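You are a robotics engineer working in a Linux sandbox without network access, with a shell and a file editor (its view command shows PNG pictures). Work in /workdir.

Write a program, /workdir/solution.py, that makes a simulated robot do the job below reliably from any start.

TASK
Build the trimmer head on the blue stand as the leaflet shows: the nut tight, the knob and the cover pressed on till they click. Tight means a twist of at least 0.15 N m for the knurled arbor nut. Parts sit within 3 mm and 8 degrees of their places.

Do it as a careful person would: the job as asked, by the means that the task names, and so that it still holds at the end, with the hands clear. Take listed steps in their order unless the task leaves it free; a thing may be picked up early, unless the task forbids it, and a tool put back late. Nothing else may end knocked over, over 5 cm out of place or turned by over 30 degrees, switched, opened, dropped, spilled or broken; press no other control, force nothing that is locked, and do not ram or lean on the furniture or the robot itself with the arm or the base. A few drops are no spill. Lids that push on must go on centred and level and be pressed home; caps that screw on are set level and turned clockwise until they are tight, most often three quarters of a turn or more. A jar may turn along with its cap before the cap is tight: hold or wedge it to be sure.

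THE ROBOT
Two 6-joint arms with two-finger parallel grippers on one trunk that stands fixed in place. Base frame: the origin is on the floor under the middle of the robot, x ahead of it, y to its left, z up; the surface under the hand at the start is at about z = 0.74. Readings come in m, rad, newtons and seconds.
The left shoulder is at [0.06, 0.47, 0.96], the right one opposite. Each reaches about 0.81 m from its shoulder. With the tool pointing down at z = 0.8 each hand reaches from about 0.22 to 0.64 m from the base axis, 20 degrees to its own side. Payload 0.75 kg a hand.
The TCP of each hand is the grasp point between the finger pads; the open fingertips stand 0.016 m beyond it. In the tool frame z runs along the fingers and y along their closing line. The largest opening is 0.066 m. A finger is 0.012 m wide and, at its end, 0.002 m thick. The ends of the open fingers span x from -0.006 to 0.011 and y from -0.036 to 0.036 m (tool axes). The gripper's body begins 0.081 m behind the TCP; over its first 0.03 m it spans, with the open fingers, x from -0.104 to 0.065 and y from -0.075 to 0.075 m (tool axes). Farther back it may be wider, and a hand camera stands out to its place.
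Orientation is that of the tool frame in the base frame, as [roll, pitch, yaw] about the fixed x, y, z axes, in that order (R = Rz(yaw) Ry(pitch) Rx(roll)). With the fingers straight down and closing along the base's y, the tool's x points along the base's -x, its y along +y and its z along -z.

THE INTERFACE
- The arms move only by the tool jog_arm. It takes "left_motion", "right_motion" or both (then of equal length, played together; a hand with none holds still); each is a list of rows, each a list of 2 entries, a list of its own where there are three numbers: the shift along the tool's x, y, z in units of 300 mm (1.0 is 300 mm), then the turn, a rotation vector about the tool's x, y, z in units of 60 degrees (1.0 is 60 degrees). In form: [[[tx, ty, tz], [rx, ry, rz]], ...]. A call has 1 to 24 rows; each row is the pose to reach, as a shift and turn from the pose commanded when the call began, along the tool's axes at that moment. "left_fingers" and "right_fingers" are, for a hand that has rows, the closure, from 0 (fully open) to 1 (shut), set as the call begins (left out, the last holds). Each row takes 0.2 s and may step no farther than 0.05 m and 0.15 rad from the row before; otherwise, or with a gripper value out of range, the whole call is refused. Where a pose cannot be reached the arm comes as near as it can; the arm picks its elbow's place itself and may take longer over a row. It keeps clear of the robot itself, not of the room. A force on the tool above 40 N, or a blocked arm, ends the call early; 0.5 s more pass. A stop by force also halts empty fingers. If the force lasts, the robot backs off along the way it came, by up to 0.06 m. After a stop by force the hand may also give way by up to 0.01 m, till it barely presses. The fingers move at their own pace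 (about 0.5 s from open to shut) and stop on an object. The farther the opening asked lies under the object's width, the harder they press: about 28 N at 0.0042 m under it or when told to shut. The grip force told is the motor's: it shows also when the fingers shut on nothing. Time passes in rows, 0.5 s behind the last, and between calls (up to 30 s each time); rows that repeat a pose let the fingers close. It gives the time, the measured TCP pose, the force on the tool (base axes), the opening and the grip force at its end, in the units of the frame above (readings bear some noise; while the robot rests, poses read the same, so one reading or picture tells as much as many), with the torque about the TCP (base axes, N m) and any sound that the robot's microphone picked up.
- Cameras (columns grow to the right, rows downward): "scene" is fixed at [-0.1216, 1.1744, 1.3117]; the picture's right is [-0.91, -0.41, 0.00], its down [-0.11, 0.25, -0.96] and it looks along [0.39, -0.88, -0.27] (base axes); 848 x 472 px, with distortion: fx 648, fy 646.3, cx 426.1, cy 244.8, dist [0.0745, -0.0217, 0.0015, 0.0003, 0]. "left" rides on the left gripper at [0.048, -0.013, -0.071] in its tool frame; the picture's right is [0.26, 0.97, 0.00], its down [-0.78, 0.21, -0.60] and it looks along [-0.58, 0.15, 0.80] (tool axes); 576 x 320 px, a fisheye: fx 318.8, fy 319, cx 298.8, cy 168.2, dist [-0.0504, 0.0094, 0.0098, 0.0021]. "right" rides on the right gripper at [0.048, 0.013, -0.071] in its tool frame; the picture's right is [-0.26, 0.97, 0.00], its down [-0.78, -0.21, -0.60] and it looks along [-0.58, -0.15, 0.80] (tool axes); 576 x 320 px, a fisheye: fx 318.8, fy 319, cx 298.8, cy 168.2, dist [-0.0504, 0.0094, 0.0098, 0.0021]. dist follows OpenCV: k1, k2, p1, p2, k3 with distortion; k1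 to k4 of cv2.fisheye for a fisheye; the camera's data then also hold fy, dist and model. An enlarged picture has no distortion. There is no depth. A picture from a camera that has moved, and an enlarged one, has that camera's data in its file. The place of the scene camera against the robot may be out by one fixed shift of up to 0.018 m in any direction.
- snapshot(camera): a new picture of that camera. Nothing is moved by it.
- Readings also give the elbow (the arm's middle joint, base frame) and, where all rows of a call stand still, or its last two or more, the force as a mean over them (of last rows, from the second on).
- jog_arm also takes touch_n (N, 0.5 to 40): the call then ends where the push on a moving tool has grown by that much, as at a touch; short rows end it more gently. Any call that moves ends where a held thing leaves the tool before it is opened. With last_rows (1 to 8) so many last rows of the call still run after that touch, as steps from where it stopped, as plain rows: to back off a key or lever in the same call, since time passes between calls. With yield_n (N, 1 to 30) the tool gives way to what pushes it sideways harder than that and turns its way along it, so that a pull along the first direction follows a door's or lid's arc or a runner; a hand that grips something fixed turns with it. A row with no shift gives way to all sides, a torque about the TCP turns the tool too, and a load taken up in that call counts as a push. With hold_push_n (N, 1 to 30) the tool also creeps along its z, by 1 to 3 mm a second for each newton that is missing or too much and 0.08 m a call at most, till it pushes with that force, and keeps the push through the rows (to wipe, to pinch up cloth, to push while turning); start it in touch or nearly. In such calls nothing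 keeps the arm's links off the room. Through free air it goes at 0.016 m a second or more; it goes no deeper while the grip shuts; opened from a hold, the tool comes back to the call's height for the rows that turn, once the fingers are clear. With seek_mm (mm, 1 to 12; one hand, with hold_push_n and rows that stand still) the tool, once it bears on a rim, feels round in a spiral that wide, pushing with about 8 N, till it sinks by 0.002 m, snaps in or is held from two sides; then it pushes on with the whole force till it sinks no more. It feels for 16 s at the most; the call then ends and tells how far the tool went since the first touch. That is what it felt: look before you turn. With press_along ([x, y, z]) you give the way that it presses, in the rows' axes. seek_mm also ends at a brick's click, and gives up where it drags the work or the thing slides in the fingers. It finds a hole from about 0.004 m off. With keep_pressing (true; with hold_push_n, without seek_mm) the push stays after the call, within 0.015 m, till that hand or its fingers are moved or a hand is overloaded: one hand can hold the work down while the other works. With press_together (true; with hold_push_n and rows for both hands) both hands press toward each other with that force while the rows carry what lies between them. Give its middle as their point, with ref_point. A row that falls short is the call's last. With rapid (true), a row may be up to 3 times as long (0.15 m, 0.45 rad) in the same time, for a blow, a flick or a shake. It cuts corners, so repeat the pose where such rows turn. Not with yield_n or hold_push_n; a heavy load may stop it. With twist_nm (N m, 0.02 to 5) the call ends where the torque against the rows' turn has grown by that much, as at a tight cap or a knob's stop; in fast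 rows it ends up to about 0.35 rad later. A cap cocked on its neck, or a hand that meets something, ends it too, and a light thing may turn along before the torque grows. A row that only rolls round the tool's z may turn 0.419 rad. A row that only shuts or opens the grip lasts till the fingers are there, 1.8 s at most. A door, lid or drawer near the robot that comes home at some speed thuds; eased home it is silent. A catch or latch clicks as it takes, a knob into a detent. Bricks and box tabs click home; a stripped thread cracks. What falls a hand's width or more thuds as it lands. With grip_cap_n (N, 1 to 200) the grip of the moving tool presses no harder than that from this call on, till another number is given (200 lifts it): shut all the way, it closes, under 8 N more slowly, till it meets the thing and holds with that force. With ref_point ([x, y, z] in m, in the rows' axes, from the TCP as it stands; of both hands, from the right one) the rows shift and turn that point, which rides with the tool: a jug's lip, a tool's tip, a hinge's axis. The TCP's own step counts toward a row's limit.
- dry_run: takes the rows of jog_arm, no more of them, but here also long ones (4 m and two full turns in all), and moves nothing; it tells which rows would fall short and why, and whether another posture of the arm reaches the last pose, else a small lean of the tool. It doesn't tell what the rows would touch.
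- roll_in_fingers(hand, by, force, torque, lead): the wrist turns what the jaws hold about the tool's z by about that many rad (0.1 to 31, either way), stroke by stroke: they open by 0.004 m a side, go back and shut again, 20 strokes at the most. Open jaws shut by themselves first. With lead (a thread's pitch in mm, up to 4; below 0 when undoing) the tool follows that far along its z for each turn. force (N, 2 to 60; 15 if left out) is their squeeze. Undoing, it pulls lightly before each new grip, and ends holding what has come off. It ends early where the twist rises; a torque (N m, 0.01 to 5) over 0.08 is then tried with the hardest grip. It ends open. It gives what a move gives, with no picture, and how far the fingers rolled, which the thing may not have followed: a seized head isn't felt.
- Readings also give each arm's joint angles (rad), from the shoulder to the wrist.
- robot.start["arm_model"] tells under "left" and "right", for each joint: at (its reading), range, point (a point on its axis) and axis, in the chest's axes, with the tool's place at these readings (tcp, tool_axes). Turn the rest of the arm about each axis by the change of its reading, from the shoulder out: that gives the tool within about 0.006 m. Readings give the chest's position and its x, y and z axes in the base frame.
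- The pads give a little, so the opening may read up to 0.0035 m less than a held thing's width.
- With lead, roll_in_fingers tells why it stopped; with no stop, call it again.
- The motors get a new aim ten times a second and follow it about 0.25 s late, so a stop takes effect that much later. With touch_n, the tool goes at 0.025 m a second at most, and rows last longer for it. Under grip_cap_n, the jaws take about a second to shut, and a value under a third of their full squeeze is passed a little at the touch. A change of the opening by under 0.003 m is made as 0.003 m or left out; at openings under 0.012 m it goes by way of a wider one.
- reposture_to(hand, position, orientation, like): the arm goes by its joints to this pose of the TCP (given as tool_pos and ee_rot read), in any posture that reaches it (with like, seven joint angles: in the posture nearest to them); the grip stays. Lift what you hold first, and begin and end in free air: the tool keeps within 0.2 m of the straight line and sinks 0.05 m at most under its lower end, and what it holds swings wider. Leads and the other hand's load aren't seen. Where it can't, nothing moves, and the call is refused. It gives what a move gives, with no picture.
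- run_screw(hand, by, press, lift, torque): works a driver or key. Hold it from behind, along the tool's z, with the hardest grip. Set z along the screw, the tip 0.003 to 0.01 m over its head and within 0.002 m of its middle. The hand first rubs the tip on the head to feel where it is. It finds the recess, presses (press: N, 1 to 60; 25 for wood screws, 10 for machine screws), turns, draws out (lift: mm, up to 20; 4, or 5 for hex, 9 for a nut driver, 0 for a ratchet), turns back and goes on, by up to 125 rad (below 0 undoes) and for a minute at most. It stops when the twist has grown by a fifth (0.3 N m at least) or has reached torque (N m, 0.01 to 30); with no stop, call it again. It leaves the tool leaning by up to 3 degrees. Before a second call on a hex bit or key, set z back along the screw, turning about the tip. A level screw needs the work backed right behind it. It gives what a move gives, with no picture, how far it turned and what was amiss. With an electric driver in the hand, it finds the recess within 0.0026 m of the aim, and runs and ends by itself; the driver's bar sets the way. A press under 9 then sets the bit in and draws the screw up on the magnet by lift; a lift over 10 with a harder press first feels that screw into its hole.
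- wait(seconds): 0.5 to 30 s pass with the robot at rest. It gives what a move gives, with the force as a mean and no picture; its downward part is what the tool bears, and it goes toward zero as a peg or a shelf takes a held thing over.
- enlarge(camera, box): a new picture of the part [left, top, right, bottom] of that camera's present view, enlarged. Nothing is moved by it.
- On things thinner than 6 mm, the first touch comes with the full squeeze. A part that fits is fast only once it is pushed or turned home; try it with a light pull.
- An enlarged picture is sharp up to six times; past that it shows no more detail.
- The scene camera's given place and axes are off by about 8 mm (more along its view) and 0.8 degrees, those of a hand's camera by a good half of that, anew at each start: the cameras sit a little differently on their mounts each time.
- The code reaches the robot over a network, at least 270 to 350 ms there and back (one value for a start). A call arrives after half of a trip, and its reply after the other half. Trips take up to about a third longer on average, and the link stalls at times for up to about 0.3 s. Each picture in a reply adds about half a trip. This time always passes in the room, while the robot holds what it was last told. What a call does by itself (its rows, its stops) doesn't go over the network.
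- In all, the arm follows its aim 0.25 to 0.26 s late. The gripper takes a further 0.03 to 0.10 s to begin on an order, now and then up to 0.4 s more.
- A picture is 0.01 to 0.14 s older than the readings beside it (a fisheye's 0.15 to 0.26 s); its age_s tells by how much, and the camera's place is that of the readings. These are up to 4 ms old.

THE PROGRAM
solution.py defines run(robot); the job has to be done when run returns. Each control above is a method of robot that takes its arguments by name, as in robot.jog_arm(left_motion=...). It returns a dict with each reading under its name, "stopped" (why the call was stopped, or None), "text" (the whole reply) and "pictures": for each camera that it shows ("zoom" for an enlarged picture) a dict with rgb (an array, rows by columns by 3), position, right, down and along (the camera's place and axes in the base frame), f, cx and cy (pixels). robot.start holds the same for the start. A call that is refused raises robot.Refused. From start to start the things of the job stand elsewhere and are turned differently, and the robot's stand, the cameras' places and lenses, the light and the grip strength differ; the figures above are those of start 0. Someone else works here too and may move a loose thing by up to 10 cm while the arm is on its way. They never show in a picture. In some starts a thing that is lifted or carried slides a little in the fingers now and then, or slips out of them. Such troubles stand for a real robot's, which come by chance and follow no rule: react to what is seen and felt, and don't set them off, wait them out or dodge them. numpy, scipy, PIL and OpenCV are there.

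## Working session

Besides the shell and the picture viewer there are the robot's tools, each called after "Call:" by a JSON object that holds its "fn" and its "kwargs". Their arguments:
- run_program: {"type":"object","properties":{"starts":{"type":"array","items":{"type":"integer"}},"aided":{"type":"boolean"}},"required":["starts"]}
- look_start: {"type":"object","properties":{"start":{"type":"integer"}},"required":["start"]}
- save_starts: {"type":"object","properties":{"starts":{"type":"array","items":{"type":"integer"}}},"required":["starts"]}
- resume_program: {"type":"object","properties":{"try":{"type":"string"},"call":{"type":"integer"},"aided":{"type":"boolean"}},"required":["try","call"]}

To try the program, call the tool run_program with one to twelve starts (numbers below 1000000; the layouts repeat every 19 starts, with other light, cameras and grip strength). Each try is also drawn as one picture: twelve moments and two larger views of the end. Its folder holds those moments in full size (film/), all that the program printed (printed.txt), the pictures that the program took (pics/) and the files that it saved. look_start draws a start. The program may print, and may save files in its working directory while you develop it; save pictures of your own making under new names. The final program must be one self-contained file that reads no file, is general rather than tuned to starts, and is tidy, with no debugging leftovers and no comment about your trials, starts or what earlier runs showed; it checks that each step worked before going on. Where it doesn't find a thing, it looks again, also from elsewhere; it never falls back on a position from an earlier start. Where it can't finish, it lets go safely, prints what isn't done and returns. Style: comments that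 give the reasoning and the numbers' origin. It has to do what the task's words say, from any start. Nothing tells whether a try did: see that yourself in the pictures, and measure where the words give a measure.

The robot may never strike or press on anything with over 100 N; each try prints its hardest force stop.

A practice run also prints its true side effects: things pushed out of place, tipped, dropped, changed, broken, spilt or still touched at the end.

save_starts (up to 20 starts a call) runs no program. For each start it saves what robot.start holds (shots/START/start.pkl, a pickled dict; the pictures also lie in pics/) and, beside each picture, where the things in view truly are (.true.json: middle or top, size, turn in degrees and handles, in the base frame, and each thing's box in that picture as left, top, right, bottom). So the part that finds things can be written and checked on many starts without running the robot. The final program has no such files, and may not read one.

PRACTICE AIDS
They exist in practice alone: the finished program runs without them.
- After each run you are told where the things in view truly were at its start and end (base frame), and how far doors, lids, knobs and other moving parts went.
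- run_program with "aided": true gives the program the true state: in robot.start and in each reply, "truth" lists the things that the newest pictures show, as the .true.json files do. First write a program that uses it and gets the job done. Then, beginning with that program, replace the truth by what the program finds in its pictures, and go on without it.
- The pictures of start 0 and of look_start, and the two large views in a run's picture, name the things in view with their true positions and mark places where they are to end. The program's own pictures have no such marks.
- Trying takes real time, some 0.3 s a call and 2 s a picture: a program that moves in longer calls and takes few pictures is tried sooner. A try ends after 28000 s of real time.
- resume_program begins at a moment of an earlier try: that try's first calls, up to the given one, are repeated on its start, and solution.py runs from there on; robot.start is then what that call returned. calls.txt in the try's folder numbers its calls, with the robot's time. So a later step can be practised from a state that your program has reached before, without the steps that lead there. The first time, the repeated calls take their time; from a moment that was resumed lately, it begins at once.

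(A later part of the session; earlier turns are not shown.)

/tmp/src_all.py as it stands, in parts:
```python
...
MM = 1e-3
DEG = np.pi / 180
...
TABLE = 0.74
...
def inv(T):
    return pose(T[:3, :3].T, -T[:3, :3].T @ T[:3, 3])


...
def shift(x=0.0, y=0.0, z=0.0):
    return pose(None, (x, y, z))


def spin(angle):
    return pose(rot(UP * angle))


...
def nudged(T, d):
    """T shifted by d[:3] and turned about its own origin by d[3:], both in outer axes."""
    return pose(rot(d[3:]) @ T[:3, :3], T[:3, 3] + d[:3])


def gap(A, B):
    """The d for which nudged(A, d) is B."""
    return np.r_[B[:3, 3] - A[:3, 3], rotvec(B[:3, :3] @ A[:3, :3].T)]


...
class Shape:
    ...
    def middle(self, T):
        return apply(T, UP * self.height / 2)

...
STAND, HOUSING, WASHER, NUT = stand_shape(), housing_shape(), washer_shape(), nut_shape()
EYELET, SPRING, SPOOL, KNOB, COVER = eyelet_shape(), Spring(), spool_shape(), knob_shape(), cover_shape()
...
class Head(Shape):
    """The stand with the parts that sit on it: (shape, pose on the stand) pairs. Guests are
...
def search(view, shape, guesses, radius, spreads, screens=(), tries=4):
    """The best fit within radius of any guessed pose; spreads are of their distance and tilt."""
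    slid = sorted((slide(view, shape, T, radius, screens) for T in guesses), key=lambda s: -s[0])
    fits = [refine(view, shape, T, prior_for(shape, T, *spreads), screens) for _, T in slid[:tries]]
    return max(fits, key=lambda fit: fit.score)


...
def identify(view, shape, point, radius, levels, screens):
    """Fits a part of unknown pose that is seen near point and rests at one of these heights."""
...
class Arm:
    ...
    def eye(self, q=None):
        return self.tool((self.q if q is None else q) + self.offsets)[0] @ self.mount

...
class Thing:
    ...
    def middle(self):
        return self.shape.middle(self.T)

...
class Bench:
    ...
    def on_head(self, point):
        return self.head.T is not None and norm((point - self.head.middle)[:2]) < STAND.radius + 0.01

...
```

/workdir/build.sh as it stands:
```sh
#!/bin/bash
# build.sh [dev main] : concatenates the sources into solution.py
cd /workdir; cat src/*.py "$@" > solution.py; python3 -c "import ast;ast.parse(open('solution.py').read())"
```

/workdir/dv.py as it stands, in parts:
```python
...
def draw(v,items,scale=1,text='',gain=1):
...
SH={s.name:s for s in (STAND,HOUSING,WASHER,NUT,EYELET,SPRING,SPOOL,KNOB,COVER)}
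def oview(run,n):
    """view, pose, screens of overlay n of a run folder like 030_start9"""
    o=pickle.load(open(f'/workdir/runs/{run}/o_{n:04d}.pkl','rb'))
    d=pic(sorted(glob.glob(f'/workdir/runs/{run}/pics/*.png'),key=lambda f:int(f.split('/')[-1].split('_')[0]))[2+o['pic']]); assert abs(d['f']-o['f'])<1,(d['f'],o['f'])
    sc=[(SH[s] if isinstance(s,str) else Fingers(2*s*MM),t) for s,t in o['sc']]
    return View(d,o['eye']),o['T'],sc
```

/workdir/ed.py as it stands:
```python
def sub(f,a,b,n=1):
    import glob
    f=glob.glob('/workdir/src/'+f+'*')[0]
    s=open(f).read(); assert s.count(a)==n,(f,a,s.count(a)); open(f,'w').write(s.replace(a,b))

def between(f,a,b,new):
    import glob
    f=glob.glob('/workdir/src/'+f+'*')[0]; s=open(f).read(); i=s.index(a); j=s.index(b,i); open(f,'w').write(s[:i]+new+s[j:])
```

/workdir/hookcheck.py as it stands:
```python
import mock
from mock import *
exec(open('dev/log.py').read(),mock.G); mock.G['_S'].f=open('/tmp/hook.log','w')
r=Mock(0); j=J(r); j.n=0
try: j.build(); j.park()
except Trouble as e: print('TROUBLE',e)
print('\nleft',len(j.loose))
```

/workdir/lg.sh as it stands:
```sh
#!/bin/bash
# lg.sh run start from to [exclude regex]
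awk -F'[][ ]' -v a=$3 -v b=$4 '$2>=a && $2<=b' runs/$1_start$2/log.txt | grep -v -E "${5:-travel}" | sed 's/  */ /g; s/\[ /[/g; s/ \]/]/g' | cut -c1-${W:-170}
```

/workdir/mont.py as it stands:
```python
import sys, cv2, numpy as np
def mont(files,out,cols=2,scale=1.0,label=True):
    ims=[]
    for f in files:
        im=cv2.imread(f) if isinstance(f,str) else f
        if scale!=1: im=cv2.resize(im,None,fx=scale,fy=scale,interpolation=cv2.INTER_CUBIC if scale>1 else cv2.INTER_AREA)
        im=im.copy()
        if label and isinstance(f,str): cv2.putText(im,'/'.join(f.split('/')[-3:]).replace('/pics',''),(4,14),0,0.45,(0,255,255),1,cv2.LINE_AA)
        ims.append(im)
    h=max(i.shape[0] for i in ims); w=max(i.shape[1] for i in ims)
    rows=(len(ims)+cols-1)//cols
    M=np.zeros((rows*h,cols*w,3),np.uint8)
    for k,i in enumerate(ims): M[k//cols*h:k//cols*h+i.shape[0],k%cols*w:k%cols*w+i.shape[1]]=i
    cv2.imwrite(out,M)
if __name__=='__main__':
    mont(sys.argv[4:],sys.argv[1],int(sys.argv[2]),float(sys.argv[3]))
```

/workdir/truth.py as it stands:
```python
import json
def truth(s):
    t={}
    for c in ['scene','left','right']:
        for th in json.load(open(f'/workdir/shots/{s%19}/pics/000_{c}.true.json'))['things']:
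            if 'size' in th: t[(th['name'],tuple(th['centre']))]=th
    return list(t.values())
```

```bash
cd /workdir && W=300 ./lg.sh 037 771 470 486; echo; W=300 ./lg.sh 037 772 150 172; echo;  W=250 ./lg.sh 037 775 495 536 | grep -v tips; grep -c "tips" runs/037_start775/log.txt;  W=250 ./lg.sh 037 775 495 536 | grep tips | cut -c1-80
```

```text
[473 1146] lower |[-0.5 0.5 28.8] F1 |[-0.6 -0.1 26.1] F2 |[-0.5 -0.8 22.5] F2 |[0.7 -0.5 20.9] F3 |[-0. 0.1 17.8] F2 |[-0.4 -0.4 12.] F1 |[-0.9 -1.2 6.3] F2 |[-0.3 -0. 4.2] F1 |[-0.1 0.1 0.8] F1 |[0.8 0.6 0.1] F2
[474 1147] grip 36.0 33.5 [1.5 1.5 3.6]
[476 1149] held spo0.75/351 d [-0.5 -0.1 0.4 0.1 -0.1 -0.] w 36.0 
[476 1149] ## >3
[477 1153] STOP/HEARD stopped in row 6 (right hand): the held thing left the tool; the commanded pose is now the measured one []
[478 1154] anchor [0.2 -0.8 -0.2 -0.1 -0.1 -0.] 1.0 s
[478 1154] ## !478 spool slipped out of the f!
[482 1160] glance pic 103
[484 1164] examine [386. -148. 765.] spo0.79/460 yes
[486 1166] see r spo0.81/455 d [-0.6 0.5 -0.3 0. 0.1 -0.] 
[486 1166] ## spo:r8

[151 417] see r was0.82/185 d [-1. -1.9 -3.1 -0. 0.4 -0.] 
[151 417] ## was:r0
[153 421] see r was0.88/176 d [0.5 0.3 -0.7 -0. 0. 0.] 
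[162 443] lower |[-0.4 0.3 8.3] F-1 |[0.6 1.6 7.5] F1 |[0.2 0.3 4.7] F1 |[-0.3 0.2 2.3] F-1 |[-0.5 -0.6 0.2] F1 |[-0.5 -0.1 -1.1] F3 |[-0.4 0.3 -1.1] F5
[163 444] grip 0.0 25.9 [-0.9 -2.8 0.5]
[164 446] ## !164 fingers did not close on t!
[167 451] ## !167 washer is not where it was!
[167 451] see r was0.03/180 was0.05/170 was0.07/137 d LOST 
[169 455] glance pic 49
[171 459] examine [254. -74. 746.5] was0.83/182 spr0.18/192 spr0.19/195 spr0.23/136 spr0.27/138 yes

[502 1179] lower |[-1. -0.1 17.2] F-1 |[-1.3 0. 14.1] F2 |[-1.1 -0.9 11.5] F1 |[-1. -0.9 9.] F2 |[-1.2 -0.1 7.] F1 |[-0.6 -1.4 4.7] F2 |[-1.1 -0.4 0.4] F1 |[-1.2 -0.5 -1.5] F1
[503 1180] grip 50.3 33.3 [2.1 -1.1 -0.5]
[504 1182] STOP/HEARD None ['heard: pop']
[505 1182] held cov0.78/354 d [-0.3 0. 0.5 0.8 -0.8 -0.1] w 50.3 
[505 1182] ## >5
[507 1187] see l sta0.08/289 sta0.67/284 d [-27.3 -21.9 2.7 -3.8 -2.3 0.1] 
[508 1187] member hou0.78/134 d [-0. 0.1 -0. 0.1 0.1 0.]
[510 1193] held cov0.74/356 d [0. -0. 0. -0. 0. 0.] w 50.3 
[524 1228] lower |[-1.2 -0.1 37.] F1 |[-1.2 -0.5 34.8] F0 |[-0.8 -0.4 32.2] F2 |[0.8 -1.2 30.5] F1 |[-0.1 -2.2 27.9] F1 |[-0.9 0.1 23.7] F1 |[-0. -1.5 20.2] F1 |[0.2 -0.9 16.1] F1 |[0.2 -1.8 12.8] F2 |[-0.8 -1.2 8.] F2 |[-0.8 -0.8 5.1] F0 |[-0.2 -0.3
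[527 1234] STOP/HEARD None ['heard: snap']
[533 1243] see l sta0.75/245 d [0.3 0.7 -0.5 -0.1 -0.2 0.] 
[534 1243] see l cov0.78/344 d [-0. 0.1 0.1 0. 0. -0.] 
[534 1243] MOUNTED cover [-0.6 -0.5 65.] tilt 0.1 yaw 104.3
[536 1252] LINE hou:l0 >0+ was:l0 >0+ nut:l0 >0 T9.0+ eye:l0 >1+ eye:l10 >10+ spr:r10 >10+ spo:r20 >21+ kno:r20 >20+ cov:r20 >19 cov:l10 >5+
11
[525 1230] tips [343.2 38.5 819.3] F [-1.3 1. 8.5] w 50.3
[526 1232] tips [343. 38.6 818.8] F [-2.8 5.4 17.4] w 50.3
[527 1234] tips [342.8 39.2 817.7] F [-3.1 4.7 22.9] w 50.3
[528 1235] tips [342.7 39.5 818.] F [-4.4 5. -2.9] w 50.3
```

```bash
cd /workdir && W=330 ./lg.sh 037 775 452 495; ls runs/037_start775/o_04[89]*.jpg; python3 - <<'EOF'
import cv2,glob,numpy as np
F=[f for f in sorted(glob.glob('/workdir/runs/037_start775/o_0*.jpg')) if 478<=int(f[-8:-4])<=508]
ims=[cv2.resize(cv2.imread(f),(400,400),interpolation=cv2.INTER_AREA) for f in F][:8]
while len(ims)%4: ims.append(0*ims[0])
cv2.imwrite('/workdir/m.png',np.vstack([np.hstack(ims[i:i+4]) for i in range(0,len(ims),4)]))
EOF
```

```text
[460 1076] lower |[0.1 0.2 16.9] F2 |[1.4 1.3 15.4] F2 |[1. 0. 13.4] F2 |[1.3 -0.1 11.1] F2 |[0.9 0.5 8.8] F2 |[0.1 0.2 5.6] F2 |[0. -0.3 2.7] F2 |[0.1 0.5 0.3] F2 |[1.1 0.5 -0.5] F2
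[461 1078] grip 50.0 33.1 [-1.2 -0.7 2.8]
[463 1080] held cov0.70/326 d [-0.1 0.2 0.3 0. -0.1 -0.] w 50.0 
[463 1080] ## >19
[465 1086] see r sta0.76/365 d [-0.2 1.2 0.8 0. 0.1 0.] 
[466 1086] member hou0.78/206 d [-0.2 0.1 0.2 -0. 0.1 0.]
[468 1090] held cov0.70/320 cov0.70/320 d [0. -0. -0.1 0.1 0. -0.] w 50.0 
[479 1118] lower |[-0.3 -0.4 37.] F-0 |[-1.4 -0.6 32.2] F0 |[-1.9 -2.1 27.4] F1 |[-1.5 -0.4 23.5] F1 |[-2.5 -3.2 16.2] F1 |[-1.8 -0.6 11.] F1 |[-1.4 -0.8 5.9] F2 |[-1.2 -0.6 3.5] F1 |[-0.3 -0. 1.5] F1 |[0.2 0.6 0.3] F5 |[0.6 0.9 0.2] F6
[480 1120] tips [346.4 39. 819.7] F [1.6 1.5 11.4] w 50.0
[481 1121] STOP/HEARD None ['heard: snap']
[481 1121] tips [346. 38.9 818.5] F [-3.3 -3.4 18.3] w 50.0
[482 1123] tips [346. 38.8 818.4] F [0.4 0. 1.8] w 50.0
[487 1131] see r sta0.62/257 sta0.68/68 d [24.9 23.3 -2.9 3.7 2.1 -0.] 
[488 1131] see r cov0.11/321 cov0.63/305 cov0.21/55 d [-27.2 -20.1 2.4 -3.8 -2.3 0.] 
[488 1131] ## cov:l10
[493 1156] see l cov0.67/319 d [0.3 0.6 0.2 0. 0.1 0.] 
runs/037_start775/o_0487.jpg
runs/037_start775/o_0488.jpg
runs/037_start775/o_0493.jpg
```

View /workdir/m.png

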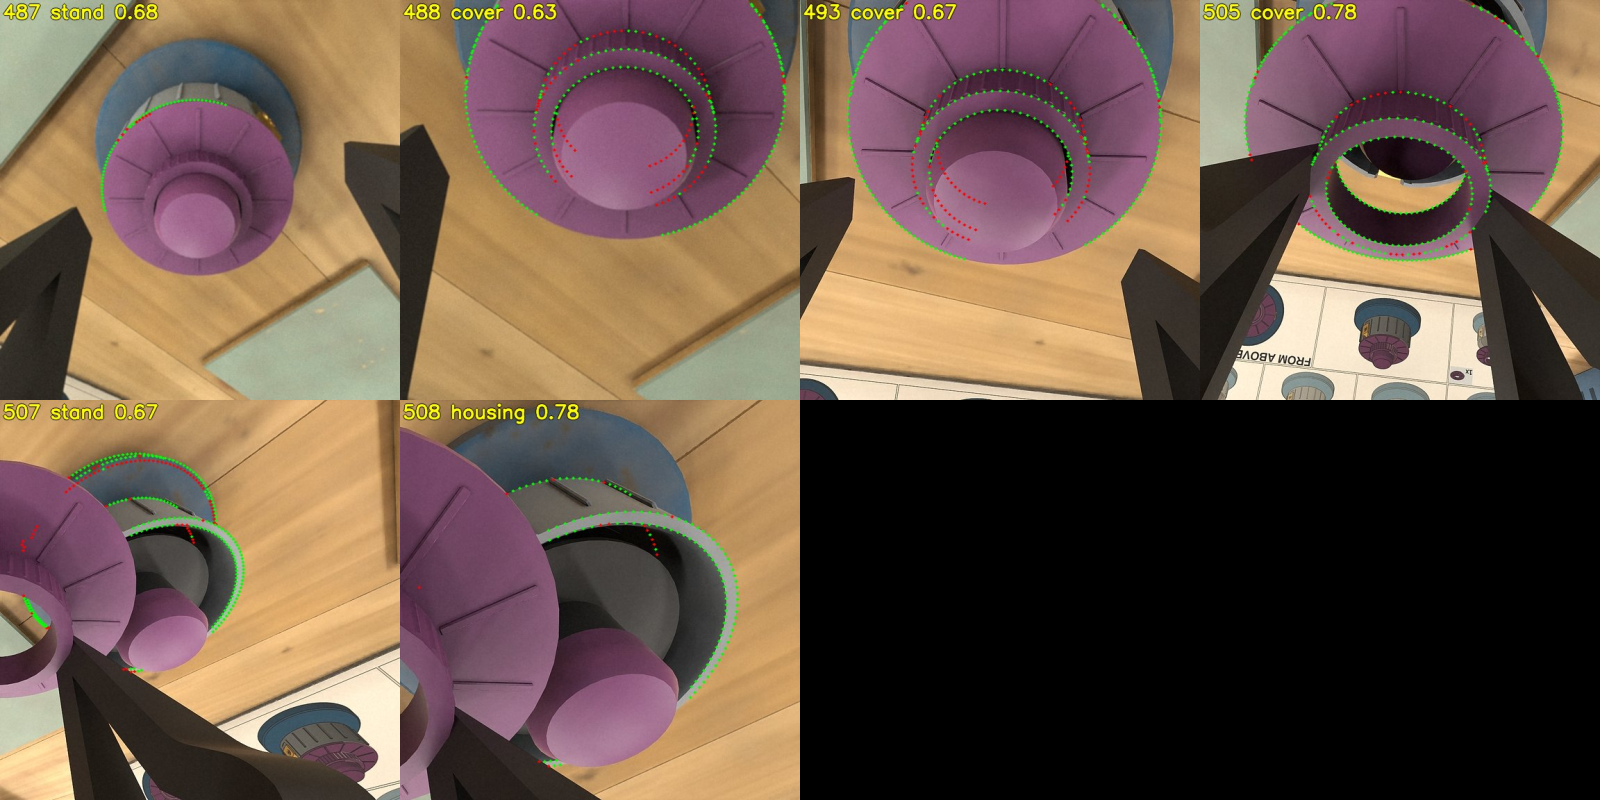

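```bash
cd /workdir && cat > e4.py <<'EOF'
from ed import sub
sub('20','''    return max(fits, key=lambda fit: fit.score)
''','''    if isinstance(shape, Head):     # where most of it is hidden, its last few edges fit any rim
        return max(fits, key=lambda fit: (fit.score - 0.4) * fit.count)
    return max(fits, key=lambda fit: fit.score)
''')
sub('70','''            guests = [(guest, inv(thing.T) @ T) for guest, T in others if self.on_head(T[:3, 3])]
            shape = Head(shape.members, guests)
''','''            guests = [(guest, inv(thing.T) @ T) for guest, T in others if self.on_head(T[:3, 3])]
            others = [(other, T) for other, T in others if not self.on_head(T[:3, 3])]
            shape = Head(shape.members, guests)
''')
sub('70','''            fit = anew if anew.score > fit.score + 0.05 else fit
''','''            if anew.score > fit.score + 0.05 and anew.evidence > 0.8 * fit.evidence:
                fit = anew
''')
EOF
PYTHONPATH=. python3 e4.py; cat > t45.py <<'EOF'
from dv import *
import re
def head_of(run,n):
    M=[(STAND,np.eye(4))]
    for l in open(f'runs/{run}/log.txt'):
        m=re.match(r'\[(\d+) \d+\] MOUNTED (\w+) \[(.*)\] tilt \S+ yaw (\S+)',l)
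        if m and int(m[1])<n: M.append((SH[m[2]],shift(*np.array(m[3].split(),float)*MM)@spin(float(m[4])*DEG)))
    return M
if __name__=='__main__':
    run='037_start775'; v,T,sc=oview(run,487); T0=nudged(T,-np.r_[np.array([24.9,23.3,-2.9])*MM,np.array([3.7,2.1,0])*DEG])
    H=Head(head_of(run,487),[(COVER,inv(T0)@sc[1][1])])
    for s in sc,sc[:1]:
        f=search(v,H,[T0],.015,(.004,.05),s); g=identify(v,H,H.middle(T0),.03,[TABLE],s)
        for x in f,g: print(x.score,x.count,x.evidence,gap(T0,x.T)[:3]*1e3)
EOF
python3 t45.py
grep -h "  see " runs/03[467]*/log.txt | python3 -c "
import sys,re
import numpy as np
L=[]
for l in sys.stdin:
    m=re.findall(r'sta(\d\.\d+)/(\d+)',l)
    if m: L.append((float(m[0][0]),int(m[0][1])))
L=np.array(L); print(len(L),np.percentile(L,[0,1,2,5,10,50],0).T)
"
```

```text
0.5251945907603129 294 86.15915559113512 [ 0.3812 -0.8885  0.0092]
0.5311310250518234 299 89.36948674101342 [ 0.2689 -1.1036 -1.2213]
0.5080806967548588 325 88.9570334128777 [ 0.4204 -0.8664  0.224 ]
0.5094028442756976 327 89.91875852091007 [ 0.2904 -1.064  -0.9552]
874 [[8.0000e-02 6.2000e-01 6.3000e-01 6.6000e-01 6.8000e-01 7.3000e-01]
 [7.9000e+01 2.2800e+02 2.4246e+02 2.5265e+02 2.8200e+02 5.0750e+02]]
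```

```bash
cd /workdir && cat > e4.py <<'EOF'
from ed import sub
sub('15','''    s.tubes = [(21.3, 48.8, 8.4, 10), (21.3, 26.35, 8.4, 24), (41, 43.5, 0, 9)]
''','''    s.tubes = [(21.3, 48.8, 8.4, 10), (22, 47.8, 7, 10), (21.3, 26.35, 8.4, 24), (41, 43.5, 0, 9)]
''')
EOF
PYTHONPATH=. python3 e4.py; cat >> t45.py <<'EOF'
    cv2.imwrite('m.png',np.hstack([draw(v,[(H,f.T,sc)]),draw(v,[(H,f.T,sc[:1])])]))
EOF
python3 t45.py
```

```text
0.5251945907603129 294 86.15915559113512 [ 0.3812 -0.8885  0.0092]
0.5311310250518234 299 89.36948674101342 [ 0.2689 -1.1036 -1.2213]
0.5210758027212355 317 91.14178748984403 [ 0.4207 -0.8654  0.2859]
0.5252402117732905 318 92.77878946163929 [ 0.3081 -1.0531 -0.9728]
```

View /workdir/m.png

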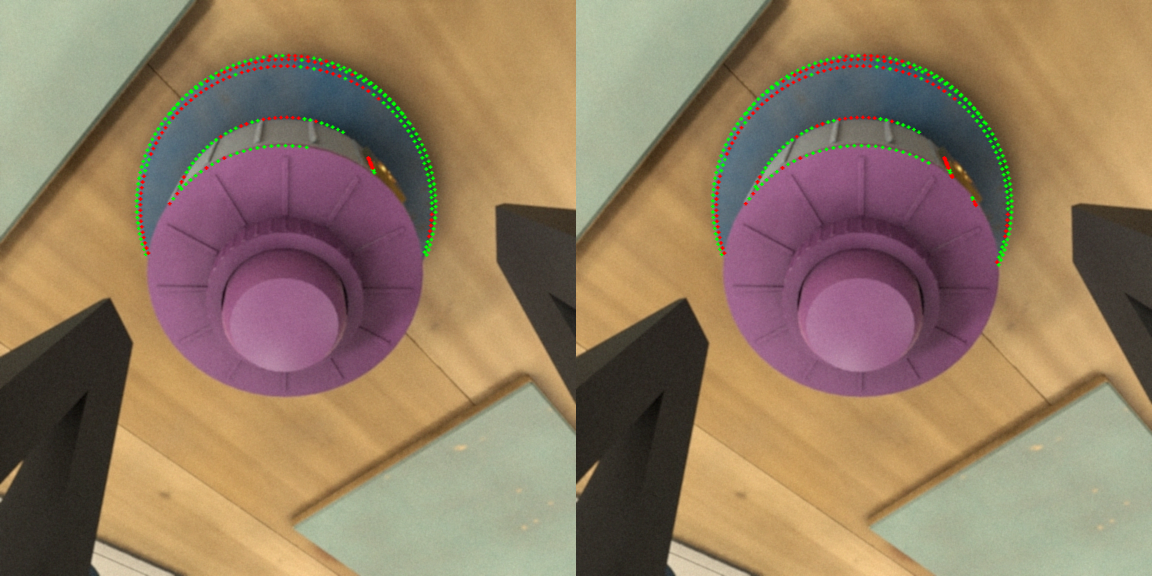

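```bash
cd /workdir && python3 hookcheck.py | tail -1 && ./build.sh dev/log.py && rm -rf keep/src038 && cp -r src keep/src038; df -h /workdir | tail -1
```

```text
left 0
/dev/vda        252G  7.4G   74G  10% /
```

Call:
{"fn": "run_program", "kwargs": {"starts": [959,962,961,964,955,965,967,957,958,953,954,951]}}

```text
start 959: the program ran to its end; ended at 25 s after 11 calls; force stops 0; side effects: none; picture: runs/038_start959/film.png
truly, at the start (base frame, m): arbor stand middle [0.348, -0.153, 0.766], turned -34.0 degrees; head housing middle [0.537, 0.127, 0.77], turned -103.0 degrees; line eyelet middle [0.534, -0.049, 0.745], turned 70.0 degrees; line eyelet middle [0.357, -0.027, 0.75], turned 76.0 degrees; clamp washer middle [0.407, 0.143, 0.758], turned -104.0 degrees; bump spring middle [0.264, -0.401, 0.763], turned 37.0 degrees; wound line spool middle [0.388, -0.314, 0.774], turned -87.0 degrees; knurled arbor nut middle [0.432, 0.052, 0.757], turned 75.0 degrees; bump knob middle [0.25, -0.459, 0.76], turned -126.0 degrees; head cover middle [0.374, -0.438, 0.761], turned -104.0 degrees; housing board middle [0.448, 0.071, 0.748], turned -104.0 degrees; spool board middle [0.353, -0.379, 0.744], turned -104.0 degrees; trimmer head leaflet middle [0.648, -0.248, 0.873], turned -99.0 degrees
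truly, at the end (base frame, m): arbor stand middle [0.348, -0.153, 0.766], turned -34.0 degrees; head housing middle [0.537, 0.127, 0.77], turned -103.0 degrees; line eyelet middle [0.534, -0.049, 0.745], turned 70.0 degrees; line eyelet middle [0.357, -0.027, 0.75], turned 76.0 degrees; clamp washer middle [0.407, 0.143, 0.758], turned -104.0 degrees; bump spring middle [0.264, -0.401, 0.763], turned 37.0 degrees; wound line spool middle [0.388, -0.314, 0.774], turned -87.0 degrees; knurled arbor nut middle [0.432, 0.052, 0.757], turned 75.0 degrees; bump knob middle [0.25, -0.459, 0.76], turned -126.0 degrees; head cover middle [0.374, -0.438, 0.761], turned -104.0 degrees; spool board middle [0.353, -0.379, 0.744], turned -104.0 degrees; green work t-shirt middle [0.541, -0.72, 0.8], its own corners (two of the hem, then the upper outer ends) [[0.595, -0.646, 0.747], [0.568, -0.681, 0.746], [0.516, -0.636, 0.763], [0.534, -0.634, 0.746]], the middle of its top edge [0.529, -0.736, 0.841], 10% lying open; small laundry basket middle [0.535, -0.725, 0.785], turned -104.0 degrees
Not done: housing, washer, nut, eyelet, eyelet, spring, spool, knob, cover. Last trouble: the left camera does not make out its fingers
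 !10 left camera does not make ! T=25 n=11 cpu=2

start 962: the program ran to its end; ended at 1404 s after 596 calls; force stops 0; side effects: none; picture: runs/038_start962/film.png
truly, at the start (base frame, m): arbor stand middle [0.477, -0.2, 0.766], turned -31.0 degrees; head housing middle [0.541, 0.044, 0.77], turned 108.0 degrees; line eyelet middle [0.563, -0.094, 0.749], turned -110.0 degrees; line eyelet middle [0.379, -0.044, 0.759], turned 114.0 degrees; clamp washer middle [0.439, 0.113, 0.758], turned -104.0 degrees; bump spring middle [0.261, -0.465, 0.763], turned -97.0 degrees; wound line spool middle [0.419, -0.321, 0.774], turned -16.0 degrees; knurled arbor nut middle [0.452, -0.081, 0.748], turned -68.0 degrees; bump knob middle [0.3, -0.42, 0.76], turned -104.0 degrees; head cover middle [0.406, -0.53, 0.758], turned 158.0 degrees; housing board middle [0.48, 0.04, 0.748], turned -104.0 degrees; spool board middle [0.365, -0.405, 0.744], turned -104.0 degrees
truly, at the end (base frame, m): arbor stand middle [0.477, -0.2, 0.766], turned -31.0 degrees; head housing middle [0.477, -0.199, 0.791], turned 148.0 degrees; line eyelet middle [0.439, -0.175, 0.793], turned 148.0 degrees; line eyelet middle [0.516, -0.223, 0.793], turned 148.0 degrees; clamp washer middle [0.477, -0.2, 0.776], turned -165.0 degrees; bump spring middle [0.478, -0.199, 0.792], turned -56.0 degrees; wound line spool middle [0.478, -0.2, 0.807], turned -10.0 degrees; knurled arbor nut middle [0.477, -0.2, 0.786], turned -115.0 degrees; bump knob middle [0.478, -0.2, 0.835], turned -130.0 degrees; head cover middle [0.477, -0.199, 0.817], turned 49.0 degrees; spool board middle [0.365, -0.405, 0.744], turned -104.0 degrees
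+ was:l0 _0++ eye:r30 _29 eye:l45 _45++++++ T=1404 n=596 cpu=137

start 961: the program ran to its end; ended at 1294 s after 554 calls; force stops 0; side effects: none; picture: runs/038_start961/film.png
truly, at the start (base frame, m): arbor stand middle [0.349, -0.038, 0.766], turned 19.0 degrees; head housing middle [0.422, 0.274, 0.77], turned 1.0 degrees; line eyelet middle [0.483, 0.053, 0.745], turned -174.0 degrees; line eyelet middle [0.328, 0.128, 0.759], turned 114.0 degrees; clamp washer middle [0.308, 0.233, 0.758], turned -85.0 degrees; bump spring middle [0.321, -0.259, 0.763], turned -119.0 degrees; wound line spool middle [0.406, -0.185, 0.774], turned 140.0 degrees; knurled arbor nut middle [0.399, 0.149, 0.757], turned -152.0 degrees; bump knob middle [0.325, -0.377, 0.76], turned -179.0 degrees; head cover middle [0.447, -0.328, 0.761], turned -87.0 degrees; housing board middle [0.371, 0.178, 0.748], turned -85.0 degrees; spool board middle [0.409, -0.278, 0.744], turned -87.0 degrees; trimmer head leaflet middle [0.655, -0.031, 0.873], turned -88.0 degrees
truly, at the end (base frame, m): arbor stand middle [0.349, -0.038, 0.766], turned 19.0 degrees; head housing middle [0.35, -0.038, 0.791], turned 19.0 degrees; line eyelet middle [0.307, -0.053, 0.793], turned 19.0 degrees; line eyelet middle [0.393, -0.024, 0.793], turned 19.0 degrees; clamp washer middle [0.35, -0.038, 0.776], turned -168.0 degrees; bump spring middle [0.35, -0.038, 0.792], turned -93.0 degrees; wound line spool middle [0.35, -0.037, 0.807], turned 162.0 degrees; knurled arbor nut middle [0.349, -0.038, 0.786], turned -132.0 degrees; bump knob middle [0.35, -0.037, 0.835], turned -151.0 degrees; head cover middle [0.35, -0.038, 0.817], turned -29.0 degrees; spool board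 middle [0.409, -0.278, 0.744], turned -87.0 degrees; grey work shorts middle [0.622, 0.492, 0.78], its own corners (two of the hem, then the upper outer ends) [[0.588, 0.434, 0.747], [0.692, 0.405, 0.746], [0.675, 0.593, 0.747], [0.556, 0.513, 0.746]], the middle of its top edge [0.53, 0.573, 0.746], 20% lying open; housing board middle [0.374, 0.181, 0.748], turned -85.0 degrees; small laundry basket middle [0.624, 0.492, 0.785], turned -85.0 degrees
+++ eye:l10E _10 eye:l45F _45++++++ T=1294 n=554 cpu=113

start 964: the program ran to its end; ended at 1477 s after 609 calls; force stops 0; side effects: none; picture: runs/038_start964/film.png
truly, at the start (base frame, m): arbor stand middle [0.536, 0.023, 0.766], turned 45.0 degrees; head housing middle [0.735, 0.169, 0.769], turned -177.0 degrees; line eyelet middle [0.606, 0.265, 0.759], turned -142.0 degrees; line eyelet middle [0.595, 0.183, 0.759], turned 119.0 degrees; clamp washer middle [0.63, 0.295, 0.758], turned -122.0 degrees; bump spring middle [0.427, -0.088, 0.763], turned -154.0 degrees; wound line spool middle [0.509, -0.121, 0.774], turned -35.0 degrees; knurled arbor nut middle [0.551, 0.192, 0.757], turned -21.0 degrees; bump knob middle [0.297, -0.215, 0.76], turned 168.0 degrees; head cover middle [0.416, -0.264, 0.761], turned 139.0 degrees; spool board middle [0.425, -0.175, 0.744], turned -121.0 degrees
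truly, at the end (base frame, m): arbor stand middle [0.537, 0.024, 0.766], turned 47.0 degrees; head housing middle [0.537, 0.024, 0.791], turned -134.0 degrees; line eyelet middle [0.506, -0.008, 0.793], turned -134.0 degrees; line eyelet middle [0.568, 0.057, 0.793], turned 46.0 degrees; clamp washer middle [0.536, 0.024, 0.776], turned -176.0 degrees; bump spring middle [0.535, 0.025, 0.792], turned -105.0 degrees; wound line spool middle [0.536, 0.025, 0.807], turned 41.0 degrees; knurled arbor nut middle [0.537, 0.024, 0.786], turned -42.0 degrees; bump knob middle [0.536, 0.025, 0.835], turned 61.0 degrees; head cover middle [0.537, 0.024, 0.817], turned -105.0 degrees; green work t-shirt middle [0.523, -0.564, 0.8], its own corners (two of the hem, then the upper outer ends) [[0.595, -0.51, 0.747], [0.56, -0.535, 0.746], [0.523, -0.477, 0.763], [0.54, -0.481, 0.746]], the middle of its top edge [0.506, -0.576, 0.841], 10% lying open; small laundry basket middle [0.516, -0.568, 0.785], turned -121.0 degrees; spool board middle [0.425, -0.175, 0.744], turned -121.0 degrees
truly, parts that move: brown shipping carton left bottom flap turns from 90 (shut) to 0 (open) degrees: 0 at the start, 0 to 0 on the way, 0 at the end; brown shipping carton front bottom flap turns from 90 (shut) to 0 (open) degrees: 0 at the start, 0 to 0 on the way, 0 at the end; brown shipping carton back bottom flap turns from 90 (shut) to 0 (open) degrees: 0 at the start, 0 to 0 on the way, 0 at the end; brown shipping carton right bottom flap turns from 90 (shut) to 0 (open) degrees: -0 at the start, -0 to -0 on the way, -0 at the end
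 shover40[-90  60] hou:l49 >51 !156 housing stops 13 mm above ! >41+++++++++ shovel11[107 -70] T=1477 n=609 cpu=112

start 955: the program ran to its end; ended at 1573 s after 692 calls; force stops 0; side effects: none; picture: runs/038_start955/film.png
truly, at the start (base frame, m): arbor stand middle [0.56, 0.057, 0.766], turned 104.0 degrees; head housing middle [0.52, 0.361, 0.769], turned 168.0 degrees; line eyelet middle [0.56, 0.213, 0.745], turned 110.0 degrees; line eyelet middle [0.427, 0.099, 0.75], turned 134.0 degrees; clamp washer middle [0.368, 0.332, 0.758], turned -77.0 degrees; bump spring middle [0.498, -0.08, 0.763], turned 98.0 degrees; wound line spool middle [0.585, -0.101, 0.774], turned -80.0 degrees; knurled arbor nut middle [0.416, 0.157, 0.748], turned 140.0 degrees; bump knob middle [0.472, -0.162, 0.76], turned 103.0 degrees; head cover middle [0.625, -0.218, 0.761], turned 176.0 degrees; housing board middle [0.438, 0.287, 0.748], turned -77.0 degrees; spool board middle [0.56, -0.166, 0.744], turned -80.0 degrees
truly, at the end (base frame, m): arbor stand middle [0.558, 0.056, 0.766], turned 105.0 degrees; head housing middle [0.558, 0.056, 0.791], turned 107.0 degrees; line eyelet middle [0.545, 0.099, 0.793], turned 107.0 degrees; line eyelet middle [0.571, 0.013, 0.793], turned 107.0 degrees; clamp washer middle [0.558, 0.057, 0.776], turned -116.0 degrees; bump spring middle [0.557, 0.056, 0.792], turned 91.0 degrees; wound line spool middle [0.557, 0.056, 0.807], turned -52.0 degrees; knurled arbor nut middle [0.558, 0.056, 0.786], turned 135.0 degrees; bump knob middle [0.557, 0.056, 0.835], turned 170.0 degrees; head cover middle [0.558, 0.056, 0.817], turned -153.0 degrees; housing board middle [0.438, 0.287, 0.748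], turned -77.0 degrees
 eye:l0F _1 shovel30[-150  -10]+++ eye:l10F _10 eye:r45F !366 fingers met something on t! eye:r40F _50++++++ shovel26[164   9] T=1573 n=692 cpu=133

start 965: the program ran to its end; ended at 1175 s after 500 calls; force stops 0; side effects: none; picture: runs/038_start965/film.png
truly, at the start (base frame, m): arbor stand middle [0.344, 0.032, 0.766], turned -180.0 degrees; head housing middle [0.466, 0.337, 0.77], turned 32.0 degrees; line eyelet middle [0.479, 0.2, 0.759], turned -170.0 degrees; line eyelet middle [0.366, 0.178, 0.75], turned -73.0 degrees; clamp washer middle [0.343, 0.358, 0.758], turned -90.0 degrees; bump spring middle [0.314, -0.071, 0.763], turned -177.0 degrees; wound line spool middle [0.484, -0.083, 0.774], turned 59.0 degrees; knurled arbor nut middle [0.331, 0.136, 0.748], turned 81.0 degrees; bump knob middle [0.311, -0.263, 0.76], turned -92.0 degrees; head cover middle [0.432, -0.214, 0.761], turned -90.0 degrees; spool board middle [0.397, -0.162, 0.744], turned -90.0 degrees; housing board middle [0.401, 0.298, 0.748], turned -90.0 degrees; trimmer head leaflet middle [0.702, 0.079, 0.873], turned -82.0 degrees
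truly, at the end (base frame, m): arbor stand middle [0.344, 0.033, 0.766], turned 180.0 degrees; head housing middle [0.345, 0.033, 0.791], turned 0.0 degrees; line eyelet middle [0.39, 0.033, 0.793], turned 180.0 degrees; line eyelet middle [0.3, 0.033, 0.793], turned 180.0 degrees; clamp washer middle [0.344, 0.034, 0.776], turned -132.0 degrees; bump spring middle [0.344, 0.034, 0.792], turned -166.0 degrees; wound line spool middle [0.344, 0.034, 0.807], turned 73.0 degrees; knurled arbor nut middle [0.344, 0.033, 0.786], turned 63.0 degrees; bump knob middle [0.344, 0.034, 0.835], turned -148.0 degrees; head cover middle [0.345, 0.033, 0.817], turned -101.0 degrees; housing board middle [0.4, 0.296, 0.748], turned -90.0 degrees; spool board middle [0.397, -0.162, 0.744], turned -90.0 degrees
+++++++++ T=1175 n=500 cpu=110

start 967: the program ran to its end; ended at 1501 s after 604 calls; force stops 0; side effects: none; picture: runs/038_start967/film.png
truly, at the start (base frame, m): arbor stand middle [0.453, -0.088, 0.766], turned 131.0 degrees; head housing middle [0.493, 0.127, 0.769], turned -14.0 degrees; line eyelet middle [0.323, 0.169, 0.759], turned 76.0 degrees; line eyelet middle [0.314, -0.009, 0.75], turned -101.0 degrees; clamp washer middle [0.342, 0.209, 0.758], turned -94.0 degrees; bump spring middle [0.252, -0.364, 0.754], turned 74.0 degrees; wound line spool middle [0.433, -0.264, 0.774], turned -176.0 degrees; knurled arbor nut middle [0.399, 0.077, 0.757], turned 79.0 degrees; bump knob middle [0.318, -0.193, 0.758], turned -15.0 degrees; head cover middle [0.274, -0.295, 0.76], turned 177.0 degrees; spool board middle [0.368, -0.313, 0.744], turned -94.0 degrees; housing board middle [0.396, 0.146, 0.748], turned -94.0 degrees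; trimmer head leaflet middle [0.675, -0.082, 0.873], turned -95.0 degrees
truly, at the end (base frame, m): arbor stand middle [0.453, -0.088, 0.766], turned 131.0 degrees; head housing middle [0.453, -0.088, 0.791], turned -51.0 degrees; line eyelet middle [0.482, -0.123, 0.793], turned 129.0 degrees; line eyelet middle [0.424, -0.053, 0.793], turned -51.0 degrees; clamp washer middle [0.453, -0.087, 0.776], turned -134.0 degrees; wound line spool middle [0.453, -0.087, 0.807], turned -162.0 degrees; knurled arbor nut middle [0.453, -0.088, 0.786], turned 33.0 degrees; bump knob middle [0.453, -0.087, 0.835], turned -57.0 degrees; head cover middle [0.453, -0.088, 0.817], turned 40.0 degrees; spool board middle [0.368, -0.313, 0.744], turned -94.0 degrees; green work t-shirt middle [0.634, -0.613, 0.8], its own corners (two of the hem, then the upper outer ends) [[0.673, -0.531, 0.747], [0.653, -0.571, 0.746], [0.594, -0.536, 0.763], [0.611, -0.531, 0.746]], the middle of its top edge [0.625, -0.632, 0.841], 10% lying open; housing board middle [0.393, 0.146, 0.748], turned -94.0 degrees; small laundry basket middle [0.629, -0.62, 0.785], turned -94.0 degrees
+ was:l0 _1+++ eye:l0F _0+++++ T=1501 n=604 cpu=151

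start 957: the program ran to its end; ended at 1991 s after 758 calls; force stops 0; side effects: none; picture: runs/038_start957/film.png
truly, at the start (base frame, m): arbor stand middle [0.491, -0.013, 0.766], turned -174.0 degrees; head housing middle [0.507, 0.311, 0.769], turned 1.0 degrees; line eyelet middle [0.363, 0.217, 0.759], turned 134.0 degrees; line eyelet middle [0.448, 0.146, 0.759], turned 95.0 degrees; clamp washer middle [0.352, 0.276, 0.758], turned -78.0 degrees; bump spring middle [0.401, -0.126, 0.753], turned -145.0 degrees; wound line spool middle [0.541, -0.161, 0.774], turned -72.0 degrees; knurled arbor nut middle [0.394, 0.001, 0.748], turned 85.0 degrees; bump knob middle [0.458, -0.24, 0.76], turned -166.0 degrees; head cover middle [0.537, -0.339, 0.761], turned 7.0 degrees; housing board middle [0.422, 0.23, 0.748], turned -78.0 degrees; trimmer head leaflet middle [0.719, 0.097, 0.873], turned -84.0 degrees; spool board middle [0.527, -0.229, 0.744], turned -72.0 degrees
truly, at the end (base frame, m): arbor stand middle [0.488, -0.016, 0.766], turned -165.0 degrees; head housing middle [0.488, -0.016, 0.791], turned -165.0 degrees; line eyelet middle [0.532, -0.004, 0.793], turned 15.0 degrees; line eyelet middle [0.444, -0.027, 0.793], turned 15.0 degrees; clamp washer middle [0.488, -0.015, 0.776], turned -173.0 degrees; wound line spool middle [0.487, -0.015, 0.807], turned -44.0 degrees; bump knob middle [0.487, -0.015, 0.835], turned -145.0 degrees; head cover middle [0.488, -0.016, 0.817], turned 51.0 degrees; housing board middle [0.422, 0.23, 0.748], turned -78.0 degrees; spool board middle [0.527, -0.229, 0.744], turned -72.0 degrees
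 nut:r10 _10 shover20[-100  -10]+++++ spr:r35 _55++++ shover18[116   5] T=1991 n=758 cpu=298

start 958: the program ran to its end; ended at 1352 s after 602 calls; force stops 0; side effects: none; picture: runs/038_start958/film.png
truly, at the start (base frame, m): arbor stand middle [0.49, -0.02, 0.766], turned -101.0 degrees; head housing middle [0.602, 0.26, 0.77], turned -15.0 degrees; line eyelet middle [0.611, 0.136, 0.759], turned 153.0 degrees; line eyelet middle [0.515, 0.075, 0.75], turned 83.0 degrees; clamp washer middle [0.495, 0.269, 0.758], turned -100.0 degrees; bump spring middle [0.395, -0.144, 0.763], turned 19.0 degrees; wound line spool middle [0.52, -0.156, 0.774], turned 157.0 degrees; knurled arbor nut middle [0.504, 0.188, 0.757], turned -124.0 degrees; bump knob middle [0.356, -0.273, 0.758], turned 30.0 degrees; head cover middle [0.479, -0.372, 0.761], turned -35.0 degrees; housing board middle [0.541, 0.199, 0.748], turned -100.0 degrees; spool board middle [0.457, -0.253, 0.744], turned -100.0 degrees
truly, at the end (base frame, m): arbor stand middle [0.489, -0.023, 0.766], turned -99.0 degrees; head housing middle [0.49, -0.023, 0.791], turned -99.0 degrees; line eyelet middle [0.482, -0.068, 0.793], turned 81.0 degrees; line eyelet middle [0.496, 0.021, 0.793], turned 82.0 degrees; clamp washer middle [0.489, -0.023, 0.776], turned 178.0 degrees; bump spring middle [0.488, -0.023, 0.792], turned 31.0 degrees; wound line spool middle [0.488, -0.024, 0.807], turned -179.0 degrees; knurled arbor nut middle [0.489, -0.023, 0.786], turned -128.0 degrees; bump knob middle [0.488, -0.024, 0.835], turned -98.0 degrees; head cover middle [0.49, -0.023, 0.817], turned 48.0 degrees; spool board middle [0.457, -0.253, 0.744], turned -100.0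 degrees
 shovel30[-90 -20]++++ eye:l30F _31+++++ shover11[103  22] T=1352 n=602 cpu=102

start 953: the program ran to its end; ended at 1381 s after 601 calls; force stops 0; side effects: none; picture: runs/038_start953/film.png
truly, at the start (base frame, m): arbor stand middle [0.478, -0.036, 0.766], turned 93.0 degrees; head housing middle [0.54, 0.22, 0.77], turned 73.0 degrees; line eyelet middle [0.531, 0.118, 0.759], turned 72.0 degrees; line eyelet middle [0.391, 0.119, 0.759], turned -130.0 degrees; clamp washer middle [0.393, 0.262, 0.758], turned -86.0 degrees; bump spring middle [0.397, -0.198, 0.763], turned 42.0 degrees; wound line spool middle [0.566, -0.155, 0.774], turned -78.0 degrees; knurled arbor nut middle [0.443, 0.098, 0.757], turned -72.0 degrees; bump knob middle [0.415, -0.262, 0.76], turned 79.0 degrees; head cover middle [0.537, -0.328, 0.761], turned 121.0 degrees; housing board middle [0.455, 0.205, 0.748], turned -86.0 degrees; spool board middle [0.484, -0.254, 0.744], turned -86.0 degrees; trimmer head leaflet middle [0.762, -0.07, 0.873], turned -78.0 degrees
truly, at the end (base frame, m): arbor stand middle [0.475, -0.039, 0.766], turned 95.0 degrees; head housing middle [0.476, -0.039, 0.791], turned 96.0 degrees; line eyelet middle [0.471, 0.006, 0.793], turned 96.0 degrees; line eyelet middle [0.48, -0.084, 0.793], turned 96.0 degrees; clamp washer middle [0.475, -0.038, 0.776], turned -173.0 degrees; bump spring middle [0.474, -0.039, 0.792], turned 25.0 degrees; wound line spool middle [0.474, -0.04, 0.807], turned -66.0 degrees; knurled arbor nut middle [0.475, -0.039, 0.786], turned -112.0 degrees; bump knob middle [0.474, -0.04, 0.835], turned 69.0 degrees; head cover middle [0.476, -0.039, 0.817], turned 155.0 degrees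; spool board middle [0.484, -0.254, 0.744], turned -86.0 degrees; housing board middle [0.455, 0.205, 0.748], turned -86.0 degrees
 shover20[-70 -10]++++ eye:l0 _1++++ cov:r10 !530 cover slipped out of the f!+ shover6[79  4] T=1380 n=601 cpu=143

start 954: the program ran to its end; ended at 1479 s after 658 calls; force stops 0; side effects: none; picture: runs/038_start954/film.png
truly, at the start (base frame, m): arbor stand middle [0.554, 0.057, 0.766], turned 129.0 degrees; head housing middle [0.604, 0.345, 0.768], turned -75.0 degrees; line eyelet middle [0.445, 0.379, 0.759], turned 24.0 degrees; line eyelet middle [0.435, 0.019, 0.75], turned -100.0 degrees; clamp washer middle [0.443, 0.336, 0.758], turned -86.0 degrees; bump spring middle [0.43, -0.257, 0.763], turned 104.0 degrees; wound line spool middle [0.601, -0.111, 0.773], turned -63.0 degrees; knurled arbor nut middle [0.459, 0.188, 0.757], turned 123.0 degrees; bump knob middle [0.414, -0.056, 0.757], turned -96.0 degrees; head cover middle [0.561, -0.283, 0.759], turned 97.0 degrees; housing board middle [0.505, 0.28, 0.748], turned -86.0 degrees; spool board middle [0.501, -0.176, 0.744], turned -91.0 degrees
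truly, at the end (base frame, m): arbor stand middle [0.552, 0.055, 0.766], turned 126.0 degrees; head housing middle [0.552, 0.055, 0.791], turned -51.0 degrees; line eyelet middle [0.58, 0.02, 0.793], turned -51.0 degrees; line eyelet middle [0.523, 0.091, 0.793], turned -51.0 degrees; clamp washer middle [0.552, 0.055, 0.776], turned -167.0 degrees; wound line spool middle [0.55, 0.055, 0.807], turned 9.0 degrees; knurled arbor nut middle [0.552, 0.055, 0.786], turned 93.0 degrees; bump knob middle [0.55, 0.055, 0.835], turned -141.0 degrees; head cover middle [0.552, 0.055, 0.817], turned -141.0 degrees; housing board middle [0.505, 0.28, 0.748], turned -86.0 degrees
 eye:l20 _19 shovel30[-130    0]++ nut:l10 !233 nut slipped out of the fin!++ eye:l0F _0+++++ shovel18[142  -3] T=1478 n=658 cpu=123

start 951: the program ran to its end; ended at 1538 s after 669 calls; force stops 0; side effects: none; picture: runs/038_start951/film.png
truly, at the start (base frame, m): arbor stand middle [0.508, -0.002, 0.766], turned 177.0 degrees; head housing middle [0.499, 0.142, 0.77], turned 179.0 degrees; line eyelet middle [0.331, 0.199, 0.749], turned -101.0 degrees; line eyelet middle [0.421, 0.128, 0.75], turned -49.0 degrees; clamp washer middle [0.388, 0.309, 0.758], turned -92.0 degrees; bump spring middle [0.342, -0.307, 0.763], turned -42.0 degrees; wound line spool middle [0.528, -0.148, 0.772], turned -130.0 degrees; knurled arbor nut middle [0.376, 0.072, 0.748], turned -169.0 degrees; bump knob middle [0.353, -0.104, 0.76], turned 176.0 degrees; head cover middle [0.447, -0.287, 0.761], turned -177.0 degrees; housing board middle [0.443, 0.247, 0.748], turned -92.0 degrees; spool board middle [0.426, -0.213, 0.744], turned -92.0 degrees; trimmer head leaflet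 middle [0.706, -0.016, 0.873], turned -90.0 degrees
truly, at the end (base frame, m): arbor stand middle [0.506, 0.001, 0.766], turned 176.0 degrees; head housing middle [0.506, 0.001, 0.791], turned 176.0 degrees; line eyelet middle [0.551, -0.002, 0.793], turned -4.0 degrees; line eyelet middle [0.46, 0.004, 0.793], turned -4.0 degrees; clamp washer middle [0.506, 0.001, 0.776], turned -174.0 degrees; wound line spool middle [0.504, 0.002, 0.807], turned -62.0 degrees; knurled arbor nut middle [0.506, 0.001, 0.786], turned -120.0 degrees; bump knob middle [0.504, 0.002, 0.835], turned 144.0 degrees; head cover middle [0.506, 0.001, 0.817], turned -97.0 degrees; housing board middle [0.444, 0.247, 0.748], turned -92.0 degrees; spool board middle [0.426, -0.213, 0.744], turned -92.0 degrees
 nut:l0 _0 shover30[-120   30]+++ eye:l0 !323 fingers did not close on t! !326 eyelet is not where it was! eye:l10E _10++++++ shovel18[129 -32] shovel18[ 90 -33] T=1538 n=669 cpu=147
```

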